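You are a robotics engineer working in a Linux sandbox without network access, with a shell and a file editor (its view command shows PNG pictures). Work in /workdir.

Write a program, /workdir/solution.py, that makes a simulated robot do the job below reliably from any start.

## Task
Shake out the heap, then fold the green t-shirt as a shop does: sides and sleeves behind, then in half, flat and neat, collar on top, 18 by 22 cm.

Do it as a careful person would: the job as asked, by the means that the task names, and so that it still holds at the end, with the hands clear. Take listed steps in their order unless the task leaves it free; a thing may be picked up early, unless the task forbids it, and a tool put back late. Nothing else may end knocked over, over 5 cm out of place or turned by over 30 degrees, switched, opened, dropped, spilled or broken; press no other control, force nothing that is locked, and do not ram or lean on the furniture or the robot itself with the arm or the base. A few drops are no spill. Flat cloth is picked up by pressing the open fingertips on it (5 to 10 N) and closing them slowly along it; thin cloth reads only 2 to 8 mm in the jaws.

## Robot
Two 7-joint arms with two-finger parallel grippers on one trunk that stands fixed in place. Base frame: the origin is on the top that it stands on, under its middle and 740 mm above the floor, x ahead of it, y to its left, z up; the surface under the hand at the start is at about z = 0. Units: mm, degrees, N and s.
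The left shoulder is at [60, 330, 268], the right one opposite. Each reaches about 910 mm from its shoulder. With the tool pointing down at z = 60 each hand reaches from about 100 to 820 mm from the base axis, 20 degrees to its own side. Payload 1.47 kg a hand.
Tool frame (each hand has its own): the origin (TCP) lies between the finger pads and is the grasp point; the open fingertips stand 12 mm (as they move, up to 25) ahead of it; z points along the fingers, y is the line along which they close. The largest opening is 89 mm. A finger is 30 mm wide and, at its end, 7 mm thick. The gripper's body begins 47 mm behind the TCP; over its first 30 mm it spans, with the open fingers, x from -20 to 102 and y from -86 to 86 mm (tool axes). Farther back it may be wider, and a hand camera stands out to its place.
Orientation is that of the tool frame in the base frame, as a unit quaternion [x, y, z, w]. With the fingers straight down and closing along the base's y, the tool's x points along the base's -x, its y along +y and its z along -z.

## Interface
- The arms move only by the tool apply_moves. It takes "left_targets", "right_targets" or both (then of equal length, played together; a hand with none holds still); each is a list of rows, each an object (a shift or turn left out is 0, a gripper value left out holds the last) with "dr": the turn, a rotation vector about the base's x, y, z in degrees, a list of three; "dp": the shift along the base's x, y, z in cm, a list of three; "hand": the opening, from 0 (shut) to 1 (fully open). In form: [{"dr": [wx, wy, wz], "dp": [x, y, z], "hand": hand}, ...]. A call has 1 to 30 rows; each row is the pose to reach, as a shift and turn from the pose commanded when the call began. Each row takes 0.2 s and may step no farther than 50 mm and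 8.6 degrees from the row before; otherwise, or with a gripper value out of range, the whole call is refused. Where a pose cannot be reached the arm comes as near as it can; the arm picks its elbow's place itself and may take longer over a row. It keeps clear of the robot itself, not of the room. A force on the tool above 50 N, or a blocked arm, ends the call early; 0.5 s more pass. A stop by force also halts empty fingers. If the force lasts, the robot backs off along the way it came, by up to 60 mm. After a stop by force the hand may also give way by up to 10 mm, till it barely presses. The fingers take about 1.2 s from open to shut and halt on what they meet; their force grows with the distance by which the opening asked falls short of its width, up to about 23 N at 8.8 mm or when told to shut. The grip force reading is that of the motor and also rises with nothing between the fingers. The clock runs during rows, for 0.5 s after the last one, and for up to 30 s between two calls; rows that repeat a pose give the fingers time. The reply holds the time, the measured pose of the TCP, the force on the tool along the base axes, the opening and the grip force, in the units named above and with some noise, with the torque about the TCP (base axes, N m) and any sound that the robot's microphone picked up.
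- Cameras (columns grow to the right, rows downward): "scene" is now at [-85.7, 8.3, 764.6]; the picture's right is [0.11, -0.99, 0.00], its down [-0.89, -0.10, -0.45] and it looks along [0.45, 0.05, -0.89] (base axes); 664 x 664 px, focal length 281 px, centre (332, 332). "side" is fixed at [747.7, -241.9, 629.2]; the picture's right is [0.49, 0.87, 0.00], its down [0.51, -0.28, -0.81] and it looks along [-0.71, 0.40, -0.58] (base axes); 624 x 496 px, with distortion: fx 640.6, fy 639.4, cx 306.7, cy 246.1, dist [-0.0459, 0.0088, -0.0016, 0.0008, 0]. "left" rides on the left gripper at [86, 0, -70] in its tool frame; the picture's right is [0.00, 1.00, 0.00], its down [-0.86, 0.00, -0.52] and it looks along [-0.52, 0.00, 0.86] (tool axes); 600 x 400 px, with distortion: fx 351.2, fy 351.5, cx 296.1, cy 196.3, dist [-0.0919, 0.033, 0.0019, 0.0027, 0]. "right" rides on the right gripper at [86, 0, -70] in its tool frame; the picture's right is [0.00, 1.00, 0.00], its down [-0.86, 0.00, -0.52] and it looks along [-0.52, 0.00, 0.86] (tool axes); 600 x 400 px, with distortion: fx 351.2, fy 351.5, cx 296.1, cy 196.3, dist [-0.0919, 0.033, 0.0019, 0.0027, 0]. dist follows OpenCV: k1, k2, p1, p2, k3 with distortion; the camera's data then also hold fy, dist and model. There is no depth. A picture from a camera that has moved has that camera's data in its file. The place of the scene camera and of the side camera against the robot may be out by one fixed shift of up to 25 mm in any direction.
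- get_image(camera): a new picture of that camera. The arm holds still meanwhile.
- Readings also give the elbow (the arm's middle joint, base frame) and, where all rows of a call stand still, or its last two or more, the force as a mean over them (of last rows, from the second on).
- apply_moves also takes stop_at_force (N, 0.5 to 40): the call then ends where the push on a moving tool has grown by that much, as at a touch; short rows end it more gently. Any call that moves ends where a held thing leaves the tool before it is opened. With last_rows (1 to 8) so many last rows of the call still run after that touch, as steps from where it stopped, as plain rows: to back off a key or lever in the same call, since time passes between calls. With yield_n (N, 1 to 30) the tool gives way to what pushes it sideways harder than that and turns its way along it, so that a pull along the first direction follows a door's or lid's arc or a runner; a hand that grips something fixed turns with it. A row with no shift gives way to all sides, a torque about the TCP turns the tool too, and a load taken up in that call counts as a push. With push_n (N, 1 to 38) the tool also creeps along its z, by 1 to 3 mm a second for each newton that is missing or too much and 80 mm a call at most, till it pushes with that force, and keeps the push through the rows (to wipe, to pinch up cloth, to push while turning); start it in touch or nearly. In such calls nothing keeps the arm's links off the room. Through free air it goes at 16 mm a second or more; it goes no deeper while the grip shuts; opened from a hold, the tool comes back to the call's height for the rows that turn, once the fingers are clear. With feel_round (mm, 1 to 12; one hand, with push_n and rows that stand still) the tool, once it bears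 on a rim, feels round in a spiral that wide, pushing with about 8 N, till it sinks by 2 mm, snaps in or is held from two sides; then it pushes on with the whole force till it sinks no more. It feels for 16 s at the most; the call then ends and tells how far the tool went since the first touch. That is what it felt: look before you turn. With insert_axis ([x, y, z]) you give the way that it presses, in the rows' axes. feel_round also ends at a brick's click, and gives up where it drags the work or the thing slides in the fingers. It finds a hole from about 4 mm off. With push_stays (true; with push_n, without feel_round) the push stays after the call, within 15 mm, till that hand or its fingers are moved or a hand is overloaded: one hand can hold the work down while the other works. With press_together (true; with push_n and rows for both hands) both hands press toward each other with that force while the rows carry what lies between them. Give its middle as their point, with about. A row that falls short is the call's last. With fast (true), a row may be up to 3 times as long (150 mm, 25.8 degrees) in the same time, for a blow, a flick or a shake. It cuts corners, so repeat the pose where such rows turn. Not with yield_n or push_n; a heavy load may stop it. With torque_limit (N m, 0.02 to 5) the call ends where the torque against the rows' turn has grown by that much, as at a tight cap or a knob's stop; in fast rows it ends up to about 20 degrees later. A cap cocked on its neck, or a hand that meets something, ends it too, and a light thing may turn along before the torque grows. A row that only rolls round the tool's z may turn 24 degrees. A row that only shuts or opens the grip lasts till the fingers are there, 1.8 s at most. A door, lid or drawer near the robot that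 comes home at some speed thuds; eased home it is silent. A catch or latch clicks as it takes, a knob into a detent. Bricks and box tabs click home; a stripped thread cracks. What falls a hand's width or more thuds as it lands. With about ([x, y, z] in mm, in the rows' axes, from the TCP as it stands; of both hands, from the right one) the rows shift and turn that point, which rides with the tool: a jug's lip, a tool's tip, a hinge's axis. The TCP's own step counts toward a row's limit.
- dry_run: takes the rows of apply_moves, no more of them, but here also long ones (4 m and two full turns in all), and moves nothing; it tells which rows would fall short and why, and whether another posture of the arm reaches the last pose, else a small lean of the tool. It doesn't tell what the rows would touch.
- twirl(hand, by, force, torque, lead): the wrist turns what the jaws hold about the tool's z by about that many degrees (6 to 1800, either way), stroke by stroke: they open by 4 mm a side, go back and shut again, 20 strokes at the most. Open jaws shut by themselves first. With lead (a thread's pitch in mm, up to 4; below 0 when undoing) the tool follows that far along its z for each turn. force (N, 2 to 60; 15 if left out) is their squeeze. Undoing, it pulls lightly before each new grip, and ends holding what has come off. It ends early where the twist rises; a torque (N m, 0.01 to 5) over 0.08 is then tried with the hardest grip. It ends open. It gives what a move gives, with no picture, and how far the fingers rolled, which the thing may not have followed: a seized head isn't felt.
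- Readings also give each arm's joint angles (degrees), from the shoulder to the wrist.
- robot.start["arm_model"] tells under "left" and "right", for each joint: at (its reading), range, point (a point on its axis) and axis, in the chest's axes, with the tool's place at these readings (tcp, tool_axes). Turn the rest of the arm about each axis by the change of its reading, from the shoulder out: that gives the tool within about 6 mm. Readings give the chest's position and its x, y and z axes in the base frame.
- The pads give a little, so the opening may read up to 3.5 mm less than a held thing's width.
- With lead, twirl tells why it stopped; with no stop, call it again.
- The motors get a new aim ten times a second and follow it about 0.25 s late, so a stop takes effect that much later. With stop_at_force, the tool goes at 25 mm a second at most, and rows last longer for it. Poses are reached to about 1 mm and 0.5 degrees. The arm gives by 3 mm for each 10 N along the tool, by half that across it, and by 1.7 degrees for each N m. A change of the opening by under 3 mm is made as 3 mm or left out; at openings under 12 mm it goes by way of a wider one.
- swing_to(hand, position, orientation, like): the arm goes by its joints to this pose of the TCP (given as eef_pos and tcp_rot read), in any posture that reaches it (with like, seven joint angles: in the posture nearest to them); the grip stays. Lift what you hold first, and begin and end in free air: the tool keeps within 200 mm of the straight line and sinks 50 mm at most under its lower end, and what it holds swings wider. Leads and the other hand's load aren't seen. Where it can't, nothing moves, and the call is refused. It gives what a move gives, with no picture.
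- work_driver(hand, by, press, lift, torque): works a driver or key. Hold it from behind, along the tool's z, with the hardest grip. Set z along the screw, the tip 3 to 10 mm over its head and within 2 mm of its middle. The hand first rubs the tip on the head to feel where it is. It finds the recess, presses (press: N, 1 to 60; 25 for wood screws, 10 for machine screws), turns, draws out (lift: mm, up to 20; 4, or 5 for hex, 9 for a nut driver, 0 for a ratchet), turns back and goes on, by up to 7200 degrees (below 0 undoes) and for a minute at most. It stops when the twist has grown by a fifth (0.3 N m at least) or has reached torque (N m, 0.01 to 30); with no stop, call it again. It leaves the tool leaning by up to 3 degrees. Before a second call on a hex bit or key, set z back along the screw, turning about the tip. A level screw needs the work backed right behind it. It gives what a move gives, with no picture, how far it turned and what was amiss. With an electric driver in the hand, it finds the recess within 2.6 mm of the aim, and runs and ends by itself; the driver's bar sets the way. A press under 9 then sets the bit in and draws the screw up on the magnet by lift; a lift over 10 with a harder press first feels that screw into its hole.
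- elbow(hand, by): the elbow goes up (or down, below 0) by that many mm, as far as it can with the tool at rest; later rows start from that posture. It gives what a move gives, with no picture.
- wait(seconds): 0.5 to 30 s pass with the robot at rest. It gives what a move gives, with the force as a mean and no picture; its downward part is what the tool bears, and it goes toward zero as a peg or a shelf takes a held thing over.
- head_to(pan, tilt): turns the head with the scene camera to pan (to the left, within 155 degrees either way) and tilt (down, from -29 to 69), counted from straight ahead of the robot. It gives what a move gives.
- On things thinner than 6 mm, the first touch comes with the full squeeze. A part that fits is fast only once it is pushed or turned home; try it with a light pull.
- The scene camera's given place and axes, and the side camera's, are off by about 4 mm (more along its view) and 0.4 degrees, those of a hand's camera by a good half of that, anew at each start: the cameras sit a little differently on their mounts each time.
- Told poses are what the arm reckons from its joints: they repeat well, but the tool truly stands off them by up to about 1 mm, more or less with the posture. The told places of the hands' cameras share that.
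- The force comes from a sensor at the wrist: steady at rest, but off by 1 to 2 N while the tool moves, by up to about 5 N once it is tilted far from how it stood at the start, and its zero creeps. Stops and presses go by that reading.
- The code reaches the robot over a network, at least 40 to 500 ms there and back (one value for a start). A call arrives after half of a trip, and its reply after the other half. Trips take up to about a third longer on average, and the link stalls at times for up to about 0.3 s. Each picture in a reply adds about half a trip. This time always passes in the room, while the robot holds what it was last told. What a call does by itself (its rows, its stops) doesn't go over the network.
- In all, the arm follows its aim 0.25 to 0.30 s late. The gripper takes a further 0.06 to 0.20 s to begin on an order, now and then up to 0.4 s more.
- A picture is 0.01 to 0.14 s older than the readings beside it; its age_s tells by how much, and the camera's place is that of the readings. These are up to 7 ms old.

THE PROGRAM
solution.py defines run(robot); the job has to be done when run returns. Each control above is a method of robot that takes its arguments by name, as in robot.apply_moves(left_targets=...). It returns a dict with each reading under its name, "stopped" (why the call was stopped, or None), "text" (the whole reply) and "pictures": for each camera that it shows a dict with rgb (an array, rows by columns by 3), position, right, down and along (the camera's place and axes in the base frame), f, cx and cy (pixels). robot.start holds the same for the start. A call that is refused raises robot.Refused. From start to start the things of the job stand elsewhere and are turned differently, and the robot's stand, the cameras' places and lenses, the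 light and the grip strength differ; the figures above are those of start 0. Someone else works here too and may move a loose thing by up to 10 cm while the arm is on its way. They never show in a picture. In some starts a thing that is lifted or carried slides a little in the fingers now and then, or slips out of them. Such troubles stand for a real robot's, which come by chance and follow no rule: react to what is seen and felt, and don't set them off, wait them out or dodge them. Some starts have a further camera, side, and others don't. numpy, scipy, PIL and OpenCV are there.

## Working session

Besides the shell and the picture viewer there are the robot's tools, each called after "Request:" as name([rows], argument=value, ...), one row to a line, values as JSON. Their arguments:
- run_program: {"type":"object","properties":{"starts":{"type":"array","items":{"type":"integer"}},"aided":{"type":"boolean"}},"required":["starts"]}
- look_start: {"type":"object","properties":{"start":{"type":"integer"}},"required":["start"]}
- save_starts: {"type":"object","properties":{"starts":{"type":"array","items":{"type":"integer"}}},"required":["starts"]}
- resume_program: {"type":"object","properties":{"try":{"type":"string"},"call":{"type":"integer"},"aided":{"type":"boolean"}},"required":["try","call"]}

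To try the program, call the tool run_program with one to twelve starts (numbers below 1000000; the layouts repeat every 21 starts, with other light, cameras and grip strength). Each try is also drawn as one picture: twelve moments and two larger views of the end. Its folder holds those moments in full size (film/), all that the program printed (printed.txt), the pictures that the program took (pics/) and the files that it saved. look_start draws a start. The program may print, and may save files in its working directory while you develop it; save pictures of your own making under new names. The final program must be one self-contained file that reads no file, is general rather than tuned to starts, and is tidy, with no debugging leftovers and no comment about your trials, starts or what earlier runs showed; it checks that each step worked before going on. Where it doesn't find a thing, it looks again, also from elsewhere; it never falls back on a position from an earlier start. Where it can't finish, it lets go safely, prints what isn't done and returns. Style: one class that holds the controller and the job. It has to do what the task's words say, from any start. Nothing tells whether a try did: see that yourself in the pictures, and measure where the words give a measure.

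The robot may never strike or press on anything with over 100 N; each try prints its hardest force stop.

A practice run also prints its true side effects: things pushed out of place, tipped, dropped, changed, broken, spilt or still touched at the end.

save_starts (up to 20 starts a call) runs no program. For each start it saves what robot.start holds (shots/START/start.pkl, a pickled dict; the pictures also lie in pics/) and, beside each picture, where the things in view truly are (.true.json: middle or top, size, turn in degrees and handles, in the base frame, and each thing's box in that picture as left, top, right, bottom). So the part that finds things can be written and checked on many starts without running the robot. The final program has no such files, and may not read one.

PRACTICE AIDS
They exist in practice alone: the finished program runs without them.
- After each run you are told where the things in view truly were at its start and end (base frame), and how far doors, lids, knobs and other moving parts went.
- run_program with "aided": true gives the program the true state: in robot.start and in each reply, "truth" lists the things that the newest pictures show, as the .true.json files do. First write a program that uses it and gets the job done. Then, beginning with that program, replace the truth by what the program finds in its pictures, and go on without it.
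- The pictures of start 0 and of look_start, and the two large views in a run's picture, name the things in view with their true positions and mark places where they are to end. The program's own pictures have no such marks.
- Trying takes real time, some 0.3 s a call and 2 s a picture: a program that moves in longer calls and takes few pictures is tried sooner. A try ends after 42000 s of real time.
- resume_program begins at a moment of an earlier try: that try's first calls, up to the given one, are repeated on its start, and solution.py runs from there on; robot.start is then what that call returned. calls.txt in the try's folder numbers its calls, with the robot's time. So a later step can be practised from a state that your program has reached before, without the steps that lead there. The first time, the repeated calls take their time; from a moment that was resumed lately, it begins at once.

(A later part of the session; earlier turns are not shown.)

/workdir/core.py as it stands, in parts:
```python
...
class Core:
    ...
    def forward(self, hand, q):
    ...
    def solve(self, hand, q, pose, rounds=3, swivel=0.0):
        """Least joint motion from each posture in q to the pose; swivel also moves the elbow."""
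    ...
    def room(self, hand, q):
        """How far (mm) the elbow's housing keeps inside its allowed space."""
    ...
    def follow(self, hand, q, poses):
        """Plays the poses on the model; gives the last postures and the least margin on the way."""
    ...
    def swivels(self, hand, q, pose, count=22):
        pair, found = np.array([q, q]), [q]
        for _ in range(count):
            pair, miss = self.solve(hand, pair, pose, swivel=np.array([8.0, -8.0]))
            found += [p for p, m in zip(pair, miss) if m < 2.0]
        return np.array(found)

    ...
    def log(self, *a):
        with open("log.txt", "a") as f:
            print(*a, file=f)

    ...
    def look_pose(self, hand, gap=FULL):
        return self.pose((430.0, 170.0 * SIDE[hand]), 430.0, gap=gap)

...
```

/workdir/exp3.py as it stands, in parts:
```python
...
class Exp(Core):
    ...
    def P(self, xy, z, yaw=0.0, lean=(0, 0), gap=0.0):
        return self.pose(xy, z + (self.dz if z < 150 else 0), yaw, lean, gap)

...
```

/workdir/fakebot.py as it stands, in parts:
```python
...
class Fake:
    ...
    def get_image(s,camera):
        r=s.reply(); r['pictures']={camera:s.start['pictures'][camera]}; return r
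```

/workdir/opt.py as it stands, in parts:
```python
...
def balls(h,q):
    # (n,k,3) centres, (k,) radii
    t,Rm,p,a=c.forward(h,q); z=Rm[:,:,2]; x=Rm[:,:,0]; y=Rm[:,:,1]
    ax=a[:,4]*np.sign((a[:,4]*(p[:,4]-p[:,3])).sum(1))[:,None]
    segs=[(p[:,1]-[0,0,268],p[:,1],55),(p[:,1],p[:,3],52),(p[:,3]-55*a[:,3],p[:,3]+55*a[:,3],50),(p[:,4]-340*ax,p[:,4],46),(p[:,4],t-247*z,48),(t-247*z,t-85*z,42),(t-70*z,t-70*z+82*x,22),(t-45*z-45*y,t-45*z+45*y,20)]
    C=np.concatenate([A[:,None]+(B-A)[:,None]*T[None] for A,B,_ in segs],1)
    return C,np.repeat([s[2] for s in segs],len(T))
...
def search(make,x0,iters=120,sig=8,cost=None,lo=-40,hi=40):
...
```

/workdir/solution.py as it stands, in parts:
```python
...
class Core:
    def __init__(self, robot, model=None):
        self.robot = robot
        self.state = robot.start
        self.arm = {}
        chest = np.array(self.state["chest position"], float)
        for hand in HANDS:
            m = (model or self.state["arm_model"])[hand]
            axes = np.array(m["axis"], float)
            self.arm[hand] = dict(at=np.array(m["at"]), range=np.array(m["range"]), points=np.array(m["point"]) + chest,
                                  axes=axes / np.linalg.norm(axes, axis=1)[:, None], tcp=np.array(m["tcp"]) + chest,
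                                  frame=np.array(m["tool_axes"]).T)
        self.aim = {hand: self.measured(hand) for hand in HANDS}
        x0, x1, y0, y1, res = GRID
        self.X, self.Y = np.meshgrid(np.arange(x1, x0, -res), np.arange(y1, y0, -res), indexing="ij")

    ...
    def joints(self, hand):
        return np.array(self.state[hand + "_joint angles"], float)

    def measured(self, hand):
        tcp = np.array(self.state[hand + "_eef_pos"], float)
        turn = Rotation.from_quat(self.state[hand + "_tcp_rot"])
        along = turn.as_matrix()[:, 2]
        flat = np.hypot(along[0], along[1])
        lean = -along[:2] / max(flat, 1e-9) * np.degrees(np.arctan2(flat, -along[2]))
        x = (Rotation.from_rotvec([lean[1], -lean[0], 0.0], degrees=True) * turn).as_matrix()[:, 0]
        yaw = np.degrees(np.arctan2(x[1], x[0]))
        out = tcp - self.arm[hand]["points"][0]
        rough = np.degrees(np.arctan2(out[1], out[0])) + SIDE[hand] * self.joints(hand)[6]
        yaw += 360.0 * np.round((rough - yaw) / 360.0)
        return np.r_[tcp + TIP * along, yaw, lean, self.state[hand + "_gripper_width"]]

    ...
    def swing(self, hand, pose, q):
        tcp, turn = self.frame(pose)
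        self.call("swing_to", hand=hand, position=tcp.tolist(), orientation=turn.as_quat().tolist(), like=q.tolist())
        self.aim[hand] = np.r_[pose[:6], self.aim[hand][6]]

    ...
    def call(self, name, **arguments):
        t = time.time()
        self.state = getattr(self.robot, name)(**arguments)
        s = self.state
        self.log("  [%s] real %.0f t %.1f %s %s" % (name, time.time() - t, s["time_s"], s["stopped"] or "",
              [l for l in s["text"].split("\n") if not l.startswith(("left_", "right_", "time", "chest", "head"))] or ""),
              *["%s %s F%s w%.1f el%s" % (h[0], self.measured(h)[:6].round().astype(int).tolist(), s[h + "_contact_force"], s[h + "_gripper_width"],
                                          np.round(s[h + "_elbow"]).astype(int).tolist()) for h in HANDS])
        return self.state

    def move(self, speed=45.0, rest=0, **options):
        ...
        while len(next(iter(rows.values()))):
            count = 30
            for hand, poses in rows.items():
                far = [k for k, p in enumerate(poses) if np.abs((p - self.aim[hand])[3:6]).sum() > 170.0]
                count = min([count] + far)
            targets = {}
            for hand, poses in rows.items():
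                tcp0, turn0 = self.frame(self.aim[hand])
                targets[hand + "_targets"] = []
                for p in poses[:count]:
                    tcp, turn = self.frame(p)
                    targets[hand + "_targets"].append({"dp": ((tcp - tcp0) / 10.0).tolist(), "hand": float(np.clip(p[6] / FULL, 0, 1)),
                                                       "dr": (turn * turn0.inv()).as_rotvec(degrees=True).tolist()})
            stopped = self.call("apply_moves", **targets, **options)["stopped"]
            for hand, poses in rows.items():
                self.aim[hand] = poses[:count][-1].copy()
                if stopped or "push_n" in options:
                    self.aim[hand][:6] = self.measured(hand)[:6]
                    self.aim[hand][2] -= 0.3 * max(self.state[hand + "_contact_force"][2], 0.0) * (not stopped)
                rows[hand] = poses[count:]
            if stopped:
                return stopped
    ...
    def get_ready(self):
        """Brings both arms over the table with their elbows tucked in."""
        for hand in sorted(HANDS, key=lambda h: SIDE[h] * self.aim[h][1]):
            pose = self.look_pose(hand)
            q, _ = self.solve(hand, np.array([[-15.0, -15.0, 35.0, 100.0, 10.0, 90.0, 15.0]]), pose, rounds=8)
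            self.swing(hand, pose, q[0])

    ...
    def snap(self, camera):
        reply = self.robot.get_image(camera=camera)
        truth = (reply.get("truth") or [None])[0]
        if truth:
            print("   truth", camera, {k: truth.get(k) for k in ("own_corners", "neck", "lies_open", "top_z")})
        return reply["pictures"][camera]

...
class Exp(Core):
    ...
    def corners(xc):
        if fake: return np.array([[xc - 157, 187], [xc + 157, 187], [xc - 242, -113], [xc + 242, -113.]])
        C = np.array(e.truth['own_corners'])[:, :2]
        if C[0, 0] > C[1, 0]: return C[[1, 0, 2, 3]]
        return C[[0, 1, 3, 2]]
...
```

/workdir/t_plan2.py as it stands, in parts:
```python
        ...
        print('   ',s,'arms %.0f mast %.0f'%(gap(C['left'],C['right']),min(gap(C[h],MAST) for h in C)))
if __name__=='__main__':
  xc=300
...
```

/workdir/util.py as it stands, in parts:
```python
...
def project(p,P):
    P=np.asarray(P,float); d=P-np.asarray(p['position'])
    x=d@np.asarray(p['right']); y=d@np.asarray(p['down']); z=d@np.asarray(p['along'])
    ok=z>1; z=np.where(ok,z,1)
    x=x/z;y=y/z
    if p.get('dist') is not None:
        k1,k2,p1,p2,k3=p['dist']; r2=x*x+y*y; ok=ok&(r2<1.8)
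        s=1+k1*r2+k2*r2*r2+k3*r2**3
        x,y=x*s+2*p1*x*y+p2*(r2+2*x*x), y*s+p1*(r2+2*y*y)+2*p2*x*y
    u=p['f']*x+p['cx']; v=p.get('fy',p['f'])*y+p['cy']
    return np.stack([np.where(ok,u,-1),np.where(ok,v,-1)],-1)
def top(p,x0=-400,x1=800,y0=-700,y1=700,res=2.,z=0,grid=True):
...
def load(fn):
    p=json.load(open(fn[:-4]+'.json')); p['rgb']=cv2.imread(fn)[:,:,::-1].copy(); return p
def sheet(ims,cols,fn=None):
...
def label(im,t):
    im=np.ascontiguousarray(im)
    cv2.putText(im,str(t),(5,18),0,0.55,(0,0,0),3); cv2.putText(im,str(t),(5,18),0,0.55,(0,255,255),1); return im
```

```bash
cd /workdir && cat > t_cal.py <<'E'
from opt import *
import re,glob
def post(h,pose,el):
    q,m=c.solve(h,np.array([[-15.,-15,35,100,10,90,15]]),c.look_pose(h),rounds=8)
    q,_=c.follow(h,q,[c.look_pose(h),pose]); o=c.swivels(h,q[0],pose,count=30)
    e=c.forward(h,o)[2][:,3]; k=np.argmin(np.linalg.norm(e-el,axis=1)); return o[k],np.linalg.norm(e[k]-el)
for f in sorted(glob.glob('runs/007_*/log.txt')):
    for l in open(f):
        m=re.search(r' l (\[[^]]*\]) F(\[[^]]*\]) w(\S+) el(\[[^]]*\]) r (\[[^]]*\]) F(\[[^]]*\]) w(\S+) el(\[[^]]*\])',l)
        if not m: continue
        v=[np.array(eval(x)) for x in m.groups()]
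        touch=min(np.linalg.norm(v[1][:2]),np.linalg.norm(v[5][:2]))>6 and min(v[0][2],v[4][2])>30
        if 'other arm' in l or touch:
            ql,el=post('left',np.r_[v[0],0],v[3]); qr,er=post('right',np.r_[v[4],0],v[7])
            if max(el,er)>25: continue
            A=balls('left',ql[None]);B=balls('right',qr[None])
            D=np.linalg.norm(A[0][0][:,None]-B[0][0][None],axis=2)-A[1][:,None]-B[1][None]; i,j=np.unravel_index(D.argmin(),D.shape)
            print(f[9:16],v[0],v[4],'F',np.linalg.norm(v[1]).round(),'gap',D.min().round(),i//7,j//7)
print('margin map (left, vertical tool): best margin / number of good swivels')
for az in (-10,-45,-80):
    print('az',az)
    for z in (0,40,100,200,300,400,480):
        row=''
        for r in (200,230,260,290,320,350,380):
            p=P((60+r*np.cos(np.radians(az)),330+r*np.sin(np.radians(az))),z,-45)
            q,m=c.solve('left',np.array([[-15.,-15,35,100,10,90,15]]),c.look_pose('left'),rounds=8)
            q,_=c.follow('left',q,[c.look_pose('left'),p]); o=c.swivels('left',q[0],p,count=10); m=c.room('left',o)
            row+='%5.0f/%-2d(%4.0f)'%(m.max(),(m>0).sum(),m[0])
        print('  z',z,row)
E
python3 t_cal.py
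```

```text
start0/ [368 -50 169 -62   0   3] [ 349 -210  172   41    3   -4] F 2.0 gap 2.0 6 6
start0/ [ 346 -103   95  -77   -1    5] [ 331 -214   96   51    3   -8] F 2.0 gap -31.0 6 6
start0/ [ 344 -176  190  -77    0    0] [ 392 -347  189   77    0    1] F 0.0 gap 5.0 6 6
start0/ [ 340 -191  145  -80    0   -3] [ 390 -355  134   81    0    2] F 0.0 gap 4.0 6 6
start0/ [ 338 -175  165  -83    0    4] [ 353 -382  152   84    1   -6] F 9.0 gap 20.0 6 6
start0/ [ 357 -191   17  -90   -2    5] [ 351 -386    6   86   -1   -4] F 3.0 gap 4.0 6 6
start0/ [ 377 -194   19  -90   -2    3] [ 367 -392    2   85   -2   -2] F 1.0 gap 2.0 6 6
start12 [ 326 -171  127   -9    2    0] [ 329 -274  130  128    1   -3] F 13.0 gap 2.0 7 6
start12 [ 330 -191  107   -9   -1    3] [ 324 -286  104  135    2   -4] F 40.0 gap 4.0 7 6
start12 [ 329 -192  106  -10   -1    4] [ 324 -285  104  135    2   -4] F 2.0 gap 2.0 7 6
start12 [381 -70 280 -45   1   1] [ 371 -220  270   50   -1   -3] F 15.0 gap -3.0 6 6
start13 [ 357 -103  166  -55   -1    2] [ 342 -273  163   55   10   -5] F 1.0 gap 4.0 6 6
start13 [ 348 -130  122  -61   -3    6] [ 329 -291  114   57    9  -10] F 1.0 gap 6.0 6 6
start13 [ 378 -117  217  -57    4    1] [ 365 -247  230   61   -2   -7] F 1.0 gap -9.0 6 6
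start13 [ 375 -136  139  -64    3    0] [ 360 -260  154   68   -4   -9] F 43.0 gap -6.0 6 6
start13 [ 375 -137  140  -64    3    1] [ 359 -260  155   68   -3   -9] F 43.0 gap -7.0 6 6
start13 [ 222 -147  145  -59   23   -6] [ 194 -254  161   70   31  -25] F 44.0 gap -4.0 6 6
start13 [ 284 -156  148  -67   21    9] [ 256 -255  162   67   18  -12] F 23.0 gap -14.0 6 6
start13 [ 314 -156  190  -67   21    9] [ 285 -255  204   67   18  -12] F 22.0 gap -13.0 6 6
start13 [ 360 -183  229  -62   -1    5] [ 389 -297  221   62    2   -6] F 1.0 gap -17.0 6 6
start13 [ 437 -243  116  -73  -13    7] [ 417 -352  125   69    4   -8] F 1.0 gap -36.0 6 6
start13 [ 426 -247  120  -72  -10    8] [ 409 -353  129   70    2   -9] F 2.0 gap -37.0 6 6
start15 [388 186 441   0   0   1] [ 390 -187  439    0    0   -1] F 27.0 gap 245.0 7 7
start15 [ 383 -100  173  -15   -1    5] [ 378 -244  173   96    2   -5] F 3.0 gap 2.0 7 6
start15 [ 365 -167   80  -19    0    0] [ 363 -258   83  126    1   -2] F 18.0 gap -7.0 5 6
start15 [ 366 -167   79  -18    0    0] [ 363 -258   81  125    1   -2] F 17.0 gap -8.0 5 6
start15 [ 377 -116  236  -60    0    1] [ 359 -232  230   62    0   -2] F 15.0 gap -36.0 6 6
start3/ [ 304 -133  171  -10   -1    2] [ 347 -279  168  107    2   -4] F 1.0 gap 11.0 7 6
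start3/ [ 274 -181  114  -13   -4    6] [ 337 -300  109  127    3   -7] F 1.0 gap 10.0 7 6
start3/ [380 -73 271 -46   0   3] [ 394 -216  264   45    1   -6] F 2.0 gap 1.0 6 6
start8/ [378 -78 177 -14   0   2] [ 379 -231  170   98    2   -4] F 1.0 gap 2.0 7 6
start8/ [ 362 -147   92  -18    0    0] [ 364 -236   92  126    0   -2] F 1.0 gap -10.0 7 6
start8/ [ 383 -106  232  -61    1    1] [ 365 -225  229   62    0   -2] F 2.0 gap -35.0 6 6
start8/ [ 379 -124  163  -67    0    2] [ 359 -241  156   66    1   -5] F 41.0 gap -36.0 6 6
start8/ [ 379 -124  163  -68    0    1] [ 360 -241  155   66    1   -5] F 41.0 gap -38.0 6 6
start8/ [ 214 -136  173  -62   20   -5] [ 182 -232  165   69   34  -21] F 31.0 gap -39.0 6 6
start8/ [ 232 -139  172  -65   30   10] [ 224 -232  166   66   30   -7] F 15.0 gap -33.0 6 6
start8/ [ 263 -140  214  -65   29   10] [ 254 -233  208   66   30   -7] F 14.0 gap -32.0 6 6
start8/ [373 -80 389 -54  -2   7] [ 368 -190  380   59   -3   -1] F 2.0 gap -30.0 6 6
start8/ [ 373 -234   44  -75    3    5] [ 385 -357   35   76   -4   -1] F 44.0 gap -33.0 6 6
start8/ [ 372 -237   11  -72    4    7] [ 387 -359    5   73   -5   -1] F 4.0 gap -34.0 6 6
start8/ [ 369 -187  210  -79    2    1] [ 335 -328  181   92   -4    0] F 32.0 gap 10.0 7 6
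start8/ [ 398 -200  189  -80    3    2] [ 351 -275  202   93   -3   -1] F 20.0 gap -15.0 6 7
margin map (left, vertical tool): best margin / number of good swivels
az -10
  z 0    14/6 (   0)   41/17(  22)   63/19(  44)   86/21(  41)   58/21(  34)   46/17(  26)   61/14(  19)
  z 40     4/6 (   0)   40/15(  27)   63/16(  48)   87/17(  47)   93/19(  44)   89/21(  39)   35/21(  31)
  z 100   -20/0 ( -29)   21/11(  12)   52/12(  50)   87/14(  52)   95/16(  51)   93/18(  48)   93/21(  43)
  z 200   -28/0 ( -36)   -3/0 (  -8)   26/10(  22)   59/11(  53)   90/13(  56)   92/13(  55)   93/17(  52)
  z 300   -17/0 ( -19)    5/1 (   5)   29/9 (  29)   56/11(  56)   83/11(  59)   95/13(  58)   92/15(  55)
  z 400    10/5 (  10)   31/9 (  31)   55/11(  55)   75/11(  60)   92/13(  59)   91/15(  56)   90/17(  53)
  z 480    46/11(  46)   61/12(  55)   80/13(  56)   93/15(  56)   95/16(  54)   93/17(  51)   93/20(  45)
az -45
  z 0     4/2 (   1)   33/14(  29)   60/19(  55)   88/21(  72)  105/21(  66)   78/18(  57)   94/16(  55)
  z 40   -29/0 ( -48)    7/1 ( -11)   35/8 (  26)   62/16(  62)   84/21(  69)  103/21(  69)   67/20(  63)
  z 100   -66/0 ( -82)  -35/0 ( -54)   -6/0 ( -23)   22/6 (   9)   47/12(  43)   70/21(  64)   90/21(  67)
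  z 200   -69/0 ( -84)  -49/0 ( -66)  -29/0 ( -44)   -7/0 ( -20)   18/6 (   7)   41/14(  35)   60/18(  60)
  z 300   -47/0 ( -64)  -37/0 ( -49)  -18/0 ( -31)    2/1 ( -12)   22/11(  10)   39/12(  34)   57/15(  57)
  z 400   -18/0 ( -30)   -1/0 ( -16)   14/7 (  -0)   35/10(  18)   47/11(  38)   62/13(  54)   80/18(  57)
  z 480    23/9 (   9)   37/10(  23)   56/11(  39)   71/13(  51)   83/15(  54)   91/20(  56)   93/21(  58)
az -80
  z 0     6/3 ( -46)   31/9 ( -31)   57/10(  -8)   82/12(  20)  108/13(  50)  132/15(  73)  124/15(  74)
  z 40   -50/0 ( -76)   -9/0 ( -69)   27/7 ( -53)   57/9 ( -32)   84/10(  -6)  107/12(  24)  129/14(  58)
  z 100   -89/0 ( -99)  -61/0 ( -94)  -27/0 ( -83)    4/2 ( -68)   34/7 ( -48)   62/9 ( -25)   88/11(   4)
  z 200   -94/0 (-111)  -81/0 (-105)  -59/0 ( -95)  -35/0 ( -84)  -11/0 ( -69)   17/7 ( -51)   43/9 ( -29)
  z 300   -82/0 (-100)  -68/0 ( -94)  -56/0 ( -85)  -38/0 ( -74)  -15/0 ( -61)    5/3 ( -45)   30/8 ( -26)
  z 400   -50/0 ( -73)  -48/0 ( -66)  -36/0 ( -57)  -22/0 ( -46)   -2/0 ( -33)   20/9 ( -17)   43/12(   2)
  z 480   -17/0 ( -36)  -11/0 ( -29)    0/1 ( -20)   12/6 (  -8)   27/19(   6)   47/19(  24)   72/20(  47)
```

```bash
cd /workdir && python3 - <<'E'
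from util import *
ims=[]
for r,ks in (('006_start13',('004_left','005_right','019_right','035_left')),('006_start14',('004_left','005_right','019_right','034_left')),('006_start7',('004_left','005_right','019_right','034_left'))):
    for k in ks:
        f=glob.glob(f'runs/{r}/pics/{k[:2]}[{max(int(k[2])-2,0)}-9]{k[3:]}.png') or glob.glob(f'runs/{r}/pics/*{k[3:]}.png')
        f=f'runs/{r}/pics/{k}.png' if os.path.exists(f'runs/{r}/pics/{k}.png') else f[0]
        ims.append(label(top(load(f),30,520,-300,300,res=1.35,z=3),f[9:]))
sheet(ims,4,'v/a.png')
E
```

```text
(no output)
```

View /workdir/v/a.png

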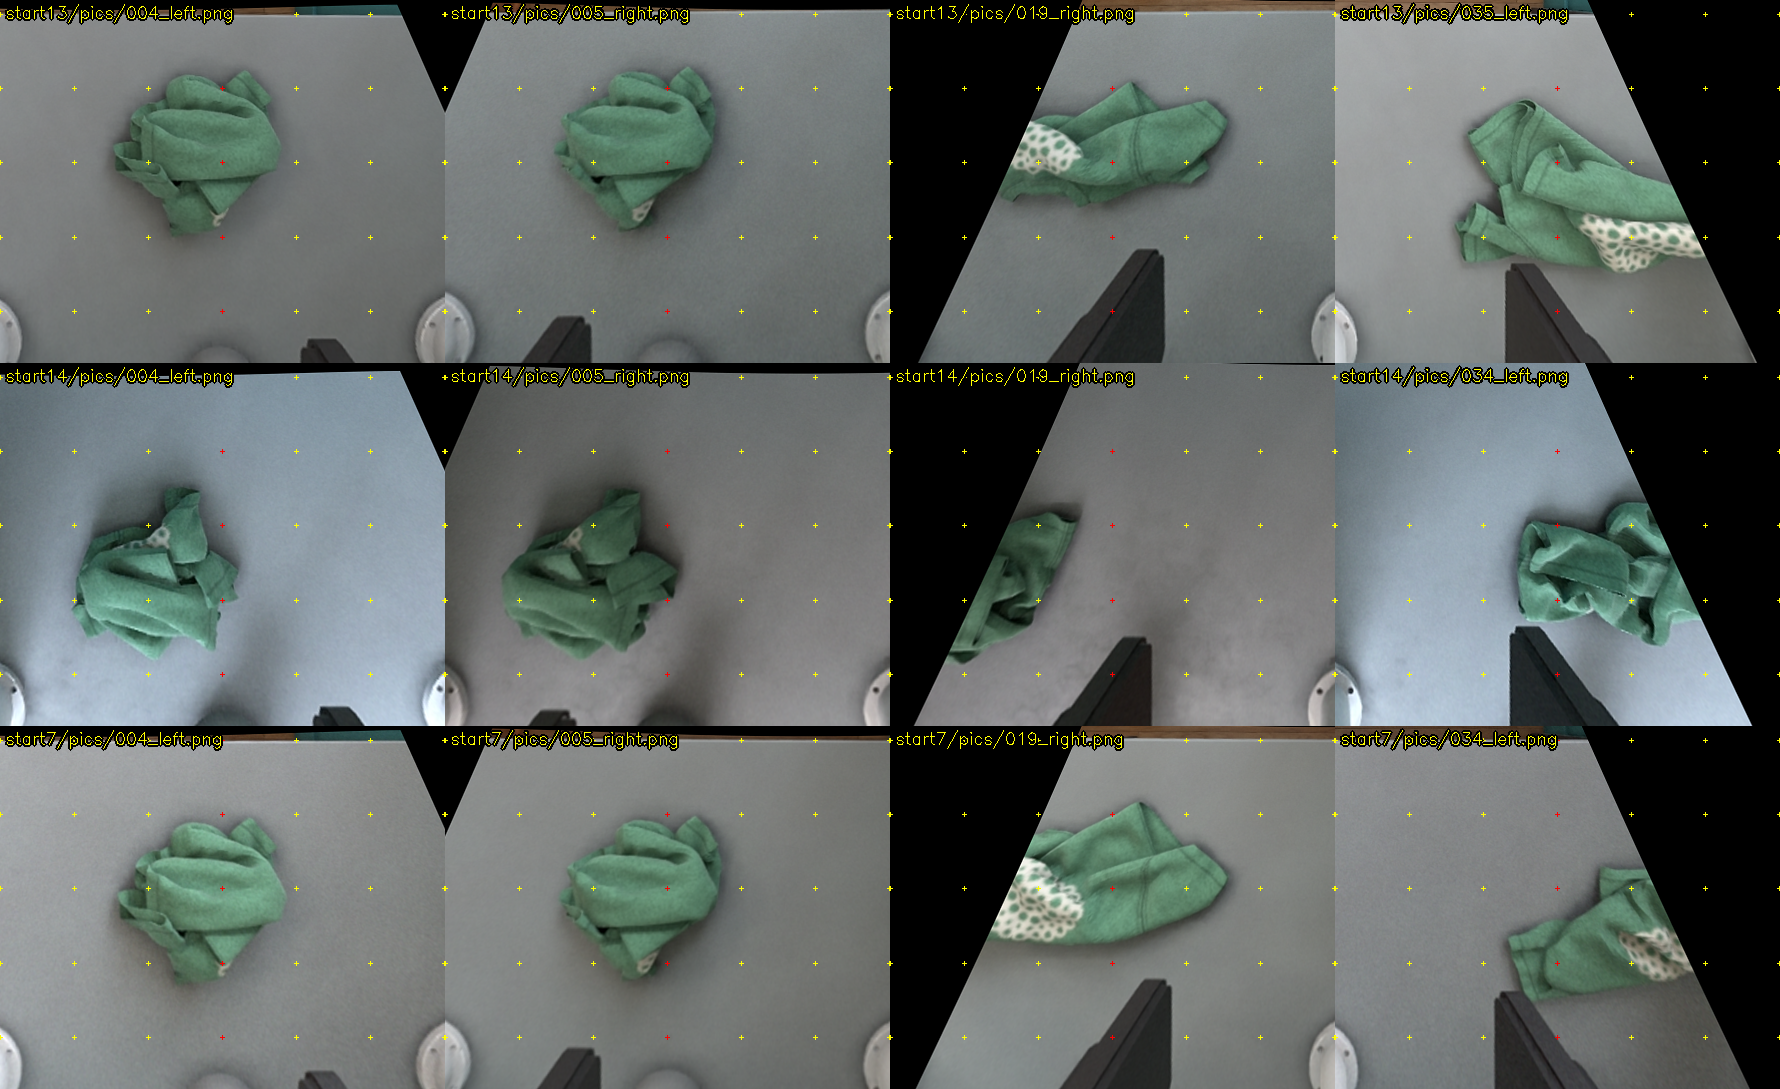

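```bash
cd /workdir && cat > main.py <<'E'
"""Shakes out a heaped t-shirt, lays it on its front and folds it as a shop does.

A hand's pose is [x, y, z, yaw, lean_x, lean_y, gap]: the place of the shut fingertips (mm), the way the hand
camera stands out (degrees from the base's x; the fingers close across it), how far the wrist leans toward x and y
(degrees) and the opening (mm). A step maps hands to poses. The shirt's own axes are across (from its middle line)
and up (from its hem).
"""
import cv2
import numpy as np
from scipy import ndimage, optimize
from scipy.spatial.transform import Rotation

HANDS = ("left", "right")
SIDE = {"left": 1.0, "right": -1.0}
OTHER = {"left": "right", "right": "left"}
TIP = 24.5
FULL_GAP = 89.0
PINCH_GAP = 38.0
CELL = 2.0
WIDTH, LENGTH = 180.0, 220.0
HALF_OUTLINE = np.array([(0, 0), (157, 0), (157, 245), (180, 225), (224, 290), (145, 378), (54, 420), (0, 405)], float)
HALF_BODY = HALF_OUTLINE[1, 0]
SHIRT_LENGTH = HALF_OUTLINE[:, 1].max()
MAST = np.array([(0, 0, 40, 58), (20, 0, 90, 45), (-80, 0, 780, 60)]
                + [(-15 - 65 * f, 0, 100 + 680 * f, 25) for f in np.linspace(0, 1, 16)], float)


class Trouble(Exception):
    """A step did not work."""


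def unit(v):
    return np.asarray(v, float) / max(np.linalg.norm(v), 1e-9)


def heading(v):
    return np.degrees(np.arctan2(v[1], v[0]))


def toward(degrees):
    return np.array([np.cos(np.radians(degrees)), np.sin(np.radians(degrees))])


def pose(xy, z, yaw=0.0, lean=(0.0, 0.0), gap=0.0):
    return np.array([xy[0], xy[1], z, yaw, lean[0], lean[1], gap], float)


def changed(old, **parts):
    new = old.copy()
    for name, value in parts.items():
        new[{"x": 0, "y": 1, "xy": slice(0, 2), "z": 2, "yaw": 3, "lean": slice(4, 6), "gap": 6}[name]] = value
    return new


def tool_frame(p):
    turn = Rotation.from_rotvec([-p[5], p[4], 0.0], degrees=True) * Rotation.from_euler("zx", [-p[3], 180.0], degrees=True)
    return p[:3] - TIP * turn.as_matrix()[:, 2], turn


def trace(corners, spacing):
    """Evenly spaced points round a polygon."""
    ring = np.vstack([corners, corners[:1]])
    way = np.r_[0.0, np.cumsum(np.linalg.norm(np.diff(ring, axis=0), axis=1))]
    at = np.arange(0.0, way[-1], spacing)
    return np.c_[np.interp(at, way, ring[:, 0]), np.interp(at, way, ring[:, 1])]


class ShirtFolder:
    def __init__(self, robot):
        self.robot = robot
        self.state = robot.start
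        chest = np.array(self.state["chest position"], float)
        self.arm = {}
        for hand in HANDS:
            m = self.state["arm_model"][hand]
            self.arm[hand] = dict(at=np.array(m["at"]), range=np.array(m["range"]), points=np.array(m["point"]) + chest,
                                  axes=np.array([unit(a) for a in m["axis"]]), tcp=np.array(m["tcp"]) + chest,
                                  frame=np.array(m["tool_axes"]).T)
        self.aim = {hand: self.measured(hand) for hand in HANDS}
        self.X, self.Y = np.meshgrid(np.arange(-100.0, 620.0, CELL), np.arange(-480.0, 480.0, CELL), indexing="ij")
        self.table_end = None
        self.cloth = self.seen = None

    # ------------------------------------------------------------ readings

    def joints(self, hand):
        return np.array(self.state[hand + "_joint angles"], float)

    def force(self, hand):
        return np.array(self.state[hand + "_contact_force"], float)

    def holds(self, hand):
        return self.aim[hand][6] == 0.0 and self.state[hand + "_gripper_width"] > 0.8

    def measured(self, hand):
        tcp = np.array(self.state[hand + "_eef_pos"], float)
        turn = Rotation.from_quat(self.state[hand + "_tcp_rot"])
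        along = turn.as_matrix()[:, 2]
        lean = -unit(along[:2]) * np.degrees(np.arctan2(np.linalg.norm(along[:2]), -along[2]))
        yaw = heading((Rotation.from_rotvec([lean[1], -lean[0], 0.0], degrees=True) * turn).as_matrix()[:, 0])
        rough = heading(tcp - self.arm[hand]["points"][0]) + SIDE[hand] * self.joints(hand)[6]
        yaw += 360.0 * np.round((rough - yaw) / 360.0)
        return np.r_[tcp + TIP * along, yaw, lean, self.state[hand + "_gripper_width"]]

    # ------------------------------------------------------------ arm model

    def forward(self, hand, q):
        """Tool place, tool axes, joint points and joint axes for each posture in q."""
        arm, n = self.arm[hand], len(q)
        turns = Rotation.from_rotvec((np.radians(q - arm["at"])[:, :, None] * arm["axes"]).reshape(-1, 3))
        turns = turns.as_matrix().reshape(n, 7, 3, 3)
        R, t = np.tile(np.eye(3), (n, 1, 1)), np.zeros((n, 3))
        points, axes = np.empty((n, 7, 3)), np.empty((n, 7, 3))
        for k, (point, axis) in enumerate(zip(arm["points"], arm["axes"])):
            points[:, k], axes[:, k] = R @ point + t, R @ axis
            R = R @ turns[:, k]
            t = points[:, k] - R @ point
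        return R @ arm["tcp"] + t, R @ arm["frame"], points, axes

    def solve(self, hand, q, goal, rounds=2, swivel=None):
        """Least joint motion from each posture in q to the goal, and the miss; swivel also moves the elbow."""
        place, turn = tool_frame(goal)
        limits = self.arm[hand]["range"]
        for k in range(rounds + 1):
            tcp, R, points, axes = self.forward(hand, q)
            miss = np.c_[(place - tcp) / 1000.0, Rotation.from_matrix(turn.as_matrix() @ R.transpose(0, 2, 1)).as_rotvec()]
            if k == rounds:
                return q, np.linalg.norm(miss, axis=1) * 1000.0
            Jt = np.concatenate([np.cross(axes, tcp[:, None] - points) / 1000.0, axes], axis=2)
            J = Jt.transpose(0, 2, 1)
            step = np.degrees((Jt @ np.linalg.solve(J @ Jt + 1e-5 * np.eye(6), miss[:, :, None]))[:, :, 0])
            step *= np.minimum(1.0, 30.0 / (np.abs(step).max(axis=1, keepdims=True) + 1e-9))
            if k == 0 and swivel is not None:
                free = np.linalg.svd(J)[2][:, -1]
                moved = (np.cross(axes[:, :3], points[:, 3:4] - points[:, :3]) * free[:, :3, None]).sum(axis=1)
                outward = np.cross(points[:, 4] - points[:, 1], points[:, 3] - points[:, 1])
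                step += free * (np.sign((moved * outward).sum(axis=1)) * swivel)[:, None]
            q = np.clip(q + step, limits[:, 0], limits[:, 1])

    def room(self, hand, q):
        """How far the elbow keeps inside the space over the table, and the joints inside their ranges."""
        _, _, points, axes = self.forward(hand, q)
        elbow, axis = points[:, 3], axes[:, 3]
        bulk = 105.0 * np.abs(axis) + 48.0 * np.sqrt(np.maximum(1.0 - axis ** 2, 0.0))
        aside, ahead = SIDE[hand] * elbow[:, 1], elbow[:, 0] - bulk[:, 0]
        limits = self.arm[hand]["range"]
        return np.minimum.reduce([465.0 - aside - bulk[:, 1], ahead + 185.0, np.maximum(aside - bulk[:, 1] - 45.0, ahead - 20.0),
                                  5.0 * np.minimum(q - limits[:, 0], limits[:, 1] - q).min(axis=1)])

    def body(self, hand, q):
        """Balls (x, y, z, radius) that cover the arm in each posture; the first six are its column."""
        tcp, R, p, a = self.forward(hand, q)
        x, y, z = R.transpose(2, 0, 1)
        forearm = a[:, 4] * np.sign((a[:, 4] * (p[:, 4] - p[:, 3])).sum(axis=1))[:, None]
        links = [(p[:, 1] * [1, 1, 0], p[:, 1], 58), (p[:, 1], p[:, 3], 52), (p[:, 3] - 55 * a[:, 3], p[:, 3] + 55 * a[:, 3], 50),
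                 (p[:, 4] - 340 * forearm, p[:, 4], 46), (p[:, 4], tcp - 247 * z, 48), (tcp - 247 * z, tcp - 85 * z, 42),
                 (tcp - 70 * z, tcp - 70 * z + 82 * x, 25), (tcp - 45 * z - 48 * y, tcp - 45 * z + 48 * y, 22),
                 (tcp - 45 * z, tcp + 5 * z, 22)]
        return np.stack([np.c_[start + (end - start) * f, np.full(len(q), radius)]
                         for start, end, radius in links for f in np.linspace(0, 1, 6)], axis=1)

    @staticmethod
    def clearance(first, second):
        apart = np.linalg.norm(first[:, :, None, :3] - second[:, None, :, :3], axis=3)
        return (apart - first[:, :, None, 3] - second[:, None, :, 3]).min(axis=(1, 2))

    def follow(self, hand, q, poses):
        """The least room that each posture in q keeps on the way through the poses."""
        margin = self.room(hand, q)
        for a, b in zip(poses[:-1], poses[1:]):
            n = int(np.ceil(max(np.linalg.norm((b - a)[:3]) / 50.0, abs(b[3] - a[3]) / 25.0, np.linalg.norm((b - a)[4:6]) / 10.0)))
            for k in range(1, n + 1):
                q, miss = self.solve(hand, q, a + (b - a) * k / n)
                margin = np.minimum.reduce([margin, self.room(hand, q), 60.0 - 15.0 * miss])
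        return margin

    def check(self, rows):
        """Raises Trouble if the rows would take an arm to the other, the mast or out of its space."""
        count = len(next(iter(rows.values())))
        balls, margins = {}, {}
        for hand in HANDS:
            q, miss = [self.joints(hand)[None]], [np.zeros(1)]
            for goal in rows.get(hand, []):
                posture, short = self.solve(hand, q[-1], goal)
                q.append(posture)
                miss.append(short)
            q = np.vstack(q + q[-1:] * (count + 1 - len(q)))
            balls[hand] = self.body(hand, q)
            moving = balls[hand][:, 6:]
            margins[hand + " arm's reach"] = 12.0 - np.concatenate(miss)
            margins[hand + " elbow"] = self.room(hand, q) + 15.0
            margins[hand + " arm and the mast"] = self.clearance(moving, MAST[None]) - 3.0
            margins[hand + " hand and its column"] = self.clearance(balls[hand][:, 30:], balls[hand][:1, :6]) - 3.0
            margins[hand + " arm's space"] = (np.minimum(625.0 - moving[..., 0], 485.0 - np.abs(moving[..., 1])) - moving[..., 3]).min(axis=1)
        margins["two arms"] = self.clearance(balls["left"], balls["right"]) - 8.0
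        for name, margin in margins.items():
            if margin.min() < min(0.0, margin[0] - 3.0):
                raise Trouble("too little room for the %s (%.0f)" % (name, margin.min()))

    # ------------------------------------------------------------ motion

    def call(self, name, **arguments):
        try:
            self.state = getattr(self.robot, name)(**arguments)
        except self.robot.Refused as refusal:
            raise Trouble("a move was refused: %s" % refusal)
        return self.state

    def swing(self, hand, goal, q):
        place, turn = tool_frame(goal)
        stopped = self.call("swing_to", hand=hand, position=place.tolist(), orientation=turn.as_quat().tolist(), like=q.tolist())["stopped"]
        self.aim[hand] = np.r_[(self.measured(hand) if stopped else goal)[:6], self.aim[hand][6]]
        if stopped:
            raise Trouble(stopped)

    def prepare(self, steps):
        """Swivels an elbow first if the coming steps would leave it too little room."""
        for hand in HANDS:
            poses = [self.aim[hand]] + [step[hand] for step in steps if hand in step]
            q = self.joints(hand)
            now = self.follow(hand, q[None], poses)[0]
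            if len(poses) == 1 or now >= 3.0:
                continue
            pair, options = np.array([q, q]), [q]
            for _ in range(12):
                pair, miss = self.solve(hand, pair, poses[0], swivel=np.array([7.0, -7.0]))
                options += list(pair[miss < 3.0])
            options = np.array(options)
            margin = self.follow(hand, options, poses)
            other = self.body(OTHER[hand], self.joints(OTHER[hand])[None])
            margin[self.clearance(self.body(hand, options), other) < 10.0] = -np.inf
            best = np.argmax(np.minimum(margin, 30.0) - 0.1 * np.abs(options - q).max(axis=1))
            if margin[best] > max(now + 4.0, -40.0):
                self.swing(hand, poses[0], options[best])

    def move(self, steps, speed=45.0, rest=0, **options):
        """Plays the steps at speed mm a row, with rest still rows at the end."""
        fast = speed > 49.0
        last = {hand: self.aim[hand] for step in steps for hand in step}
        rows = {hand: [] for hand in last}
        for step in steps:
            change = {hand: step.get(hand, last[hand]) - last[hand] for hand in last}
            n = max(int(np.ceil(max((np.linalg.norm(d[:3]) + 0.45 * np.linalg.norm(d[4:6])) / speed,
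                                    np.linalg.norm(d[3:6]) / (18.0 if fast else 8.0), 1e-6))) for d in change.values())
            for hand, d in change.items():
                rows[hand] += [last[hand] + d * k / n for k in range(1, n + 1)]
                last[hand] = step.get(hand, last[hand])
        rows = {hand: poses[:-1] + [last[hand]] * (rest + 1) for hand, poses in rows.items()}
        self.check(rows)
        if fast:
            options["fast"] = True
        while len(next(iter(rows.values()))):
            count = min([30] + [k for hand in rows for k, p in enumerate(rows[hand]) if np.abs(p - self.aim[hand])[3:6].sum() > 170.0])
            for hand in rows:
                place0, turn0 = tool_frame(self.aim[hand])
                frames = [(tool_frame(p), p[6]) for p in rows[hand][:count]]
                options[hand + "_targets"] = [{"dp": ((place - place0) / 10.0).tolist(), "hand": float(np.clip(gap / FULL_GAP, 0, 1)),
                                               "dr": (turn * turn0.inv()).as_rotvec(degrees=True).tolist()} for (place, turn), gap in frames]
            stopped = self.call("apply_moves", **options)["stopped"]
            for hand in rows:
                self.aim[hand], rows[hand] = rows[hand][:count][-1].copy(), rows[hand][count:]
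            if stopped:
                for hand in HANDS:
                    self.aim[hand][:6] = self.measured(hand)[:6]
                if "stop_at_force" in options and "left the tool" not in stopped:
                    return
                raise Trouble(stopped)

    def eased(self, hand, p):
        """The pose, leaning away from the arm's own column as far as the elbow needs."""
        out = p[:2] - self.arm[hand]["points"][0, :2]
        need = np.interp(p[2], (0, 40, 100, 200, 300, 400, 480), (228, 255, 300, 340, 345, 310, 250))
        way = unit(unit(out) + (1.0, 0.0))
        lean = p[4:6].copy()
        while np.linalg.norm(out + 4.5 * lean) < need and np.linalg.norm(lean) < 38.0:
            lean += 0.5 * way
        return changed(p, lean=lean)

    def route(self, steps, start=None):
        """The steps cut into short ones, each leaning as the elbows need."""
        last, route = dict(start or self.aim), []
        for step in steps:
            n = max(int(np.ceil(max(np.linalg.norm((p - last[hand])[:3]) / 80.0, 1e-6))) for hand, p in step.items())
            route += [{hand: self.eased(hand, p + (last[hand] - p) * (n - k) / n) for hand, p in step.items()} for k in range(1, n + 1)]
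            last.update(step)
        return route

    def travel(self, steps, speed=95.0, then=(), rest=0):
        route = self.route(steps)
        self.prepare(route + list(then))
        self.move(route, speed, rest)

    @staticmethod
    def look_pose(hand):
        return pose((430.0, 170.0 * SIDE[hand]), 430.0)

    def get_ready(self):
        """Brings both arms over the table with their elbows tucked in."""
        for hand in sorted(HANDS, key=lambda h: SIDE[h] * self.aim[h][1]):
            q, _ = self.solve(hand, np.array([[-8.0, -12.0, 28.0, 95.0, 8.0, 95.0, 15.0]]), self.look_pose(hand), rounds=8)
            self.swing(hand, self.look_pose(hand), q[0])

    def withdraw(self, hands):
        """Takes empty hands up to where they look down on the table."""
        up = {}
        for hand in hands:
            p, home = self.aim[hand], self.look_pose(hand)
            up[hand] = changed(p + 0.3 * (home - p), x=max(p[0], 0.6 * p[0] + 0.4 * home[0]), z=max(p[2], 170.0), gap=p[6])
        self.travel([up, {hand: self.look_pose(hand) for hand in hands}])

    # ------------------------------------------------------------ gripping

    def grip_pose(self, hand, xy, closing, like=None):
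        """A pose on the table whose fingers close along the given way, with a yaw near like."""
        like = -40.0 * SIDE[hand] if like is None else like
        yaw = like + (heading(closing) - like) % 180.0 - 90.0
        out, tilt = xy - self.arm[hand]["points"][0, :2], toward(yaw)
        lean = np.clip((236.0 - np.linalg.norm(out)) / (4.5 * max(abs(tilt @ unit(out)), 0.1)), 0.0, 20.0)
        return pose(xy, 0.0, yaw, lean * tilt * np.sign(tilt @ out), PINCH_GAP)

    def pinch(self, grips, then=(), hover=40.0, via=()):
        """Presses the open fingertips on the cloth and closes them along it."""
        down = {hand: changed(p, z=p[2] + 2.0 + 0.26 * np.linalg.norm(p[4:6])) for hand, p in grips.items()}
        above = {hand: changed(p, z=hover) for hand, p in grips.items()}
        high = {hand: changed(p, z=hover + 110.0, x=max(p[0], 0.5 * p[0] + 170.0)) for hand, p in grips.items()}
        self.travel(list(via) + [high, above], then=[down] + list(then))
        self.prepare([down] + list(then))
        free = {hand: self.force(hand)[2] for hand in grips}
        self.move([down], speed=22.0, rest=1)
        pressed = {hand: changed(p, z=p[2] - np.clip(0.3 * (5.0 - self.force(hand)[2] + free[hand]), -5.0, 2.5)) for hand, p in down.items()}
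        self.move([{hand: changed(p, z=p[2] + 0.15 * k, gap=p[6] * max(1.0 - k / 3.0, 0.0)) for hand, p in pressed.items()} for k in range(7)])
        self.confirm(grips)

    def confirm(self, hands):
        for hand in hands:
            if not self.holds(hand):
                raise Trouble("the %s hand holds no cloth" % hand)

    def release(self, away):
        """Opens the hands and draws each out of the cloth by its shift."""
        opened = {hand: changed(self.aim[hand], gap=46.0) for hand in away}
        steps = [{hand: changed(p, z=p[2] + 0.3 * k) for hand, p in opened.items()} for k in range(1, 5)]
        for share, rise in ((0.5, 14.0), (1.0, 42.0)):
            steps.append({hand: self.eased(hand, changed(p, xy=p[:2] + share * np.array(away[hand]), z=p[2] + rise)) for hand, p in opened.items()})
        self.move(steps)

    def put_down(self):
        """Lays whatever is held on the table and takes both hands away."""
        holding = [hand for hand in HANDS if self.holds(hand)]
        if holding:
            middle = np.mean([self.aim[hand][:2] for hand in holding], axis=0)
            over = {hand: changed(self.aim[hand], xy=(300.0, 0.0) + self.aim[hand][:2] - middle, lean=(0, 0)) for hand in holding}
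            empty = [hand for hand in HANDS if hand not in holding]
            if empty and self.aim[empty[0]][2] < 100.0:
                self.release({empty[0]: (0.0, 0.0)})
            if empty:
                self.withdraw(empty)
                self.travel([{empty[0]: changed(self.aim[empty[0]], y=290.0 * SIDE[empty[0]])}])
            self.travel([over, {hand: changed(p, z=60.0) for hand, p in over.items()}], speed=60.0)
        self.release({hand: (0.0, 0.0) for hand in HANDS})
        self.withdraw(HANDS)

    # ------------------------------------------------------------ vision

    def picture(self, camera):
        return self.robot.get_image(camera=camera)["pictures"][camera]

    @staticmethod
    def project(picture, points):
        d = points - np.asarray(picture["position"])
        depth = d @ np.asarray(picture["along"])
        ahead = depth > 1.0
        depth = np.where(ahead, depth, 1.0)
        x, y = d @ np.asarray(picture["right"]) / depth, d @ np.asarray(picture["down"]) / depth
        if picture.get("dist") is not None:
            k1, k2, p1, p2, k3 = picture["dist"]
            r2 = x * x + y * y
            ahead &= r2 < 2.5
            s = 1 + r2 * (k1 + r2 * (k2 + r2 * k3))
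            x, y = x * s + 2 * p1 * x * y + p2 * (r2 + 2 * x * x), y * s + p1 * (r2 + 2 * y * y) + 2 * p2 * x * y
        u, v = picture["f"] * x + picture["cx"], picture.get("fy", picture["f"]) * y + picture["cy"]
        return np.where(ahead, u, -9.0).astype(np.float32), np.where(ahead, v, -9.0).astype(np.float32)

    def tints(self, picture, points):
        """Green against red and against blue at the points, counted from the table's grey, and which points show."""
        light = np.log(cv2.GaussianBlur(picture["rgb"].astype(np.float32), (0, 0), 0.7) + 8.0)
        tint = np.dstack([light[..., 1] - light[..., 0], light[..., 1] - light[..., 2]])
        height, width = tint.shape[:2]

        def sample(places):
            u, v = self.project(picture, places)
            return cv2.remap(tint, u, v, cv2.INTER_LINEAR), (u > 1) & (v > 1) & (u < width - 2) & (v < height - 2)

        table, shown = sample(np.dstack(np.meshgrid(np.arange(100.0, 400.0, 8.0), np.arange(-380.0, 380.0, 8.0), [0.0])))
        grey = shown & (np.abs(table).max(axis=2) < 0.14)
        values, shown = sample(points)
        return values - (np.median(table[grey], axis=0) if grey.sum() > 50 else 0.0), shown

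    @staticmethod
    def green(tint):
        a, b = tint[..., 0], tint[..., 1]
        return (0.83 * a + 0.56 * b > 0.17) & (b > 0.25 * a) & (a > 0.5 * b)

    @staticmethod
    def largest(mask):
        labels, n = ndimage.label(ndimage.binary_opening(mask))
        return labels == 1 + np.argmax(np.bincount(labels.ravel(), minlength=2)[1:])

    def survey(self, hands=HANDS):
        """Maps the cloth on the table from above with the cameras of these hands."""
        self.withdraw(hands)
        grid = np.dstack([self.X, self.Y, np.full_like(self.X, 3.0)])
        cloth, self.seen = np.ones(self.X.shape, bool), np.zeros(self.X.shape, bool)
        bare = np.zeros(self.X.shape, bool)
        for hand in hands:
            picture = self.picture(hand)
            tint, shown = self.tints(picture, grid)
            place, turn = tool_frame(self.aim[hand])
            fingers = [(x, s * y, z) for x, y, z in ((18, 13, 28), (20, 40, -20), (20, 60, -45)) for s in (-1, 1)]
            hidden = np.zeros(picture["rgb"].shape[:2], np.uint8)
            rim = np.c_[self.project(picture, place + turn.apply(fingers))]
            cv2.fillConvexPoly(hidden, cv2.convexHull(rim.astype(np.int32)), 1)
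            shown &= cv2.remap(hidden, *self.project(picture, grid), cv2.INTER_NEAREST) == 0
            cloth &= self.green(tint) | ~shown
            bare |= shown & (np.abs(tint).max(axis=2) < 0.2)
            self.seen |= shown
        cloth &= self.seen
        if self.table_end is None:
            beyond = ((bare | cloth)[:, np.abs(self.Y[0]) < 350.0].mean(axis=1) < 0.4) & (self.X[:, 0] > 300.0)
            self.table_end = self.X[np.argmax(beyond), 0]
        self.seen &= self.X < self.table_end - 2.0
        dotted = cv2.morphologyEx((cloth & self.seen).astype(np.uint8), cv2.MORPH_CLOSE, cv2.getStructuringElement(cv2.MORPH_ELLIPSE, (7, 7)))
        self.cloth = ndimage.binary_fill_holes(self.largest(dotted > 0))
        self.print_area = CELL ** 2 * (self.cloth & ~cloth).sum()
        if self.cloth.sum() * CELL ** 2 < 4000.0:
            raise Trouble("the shirt is not in sight")

    def cloth_points(self):
        return np.c_[self.X[self.cloth], self.Y[self.cloth]]

    def rim(self):
        """The cloth's outline as a ring of points."""
        ring = max(cv2.findContours(self.cloth.astype(np.uint8), cv2.RETR_EXTERNAL, cv2.CHAIN_APPROX_NONE)[0], key=len)[:, 0]
        return trace(np.c_[self.X[ring[:, 1], 0], self.Y[0, ring[:, 0]]], 3.0)

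    def tips(self, radius=30.0):
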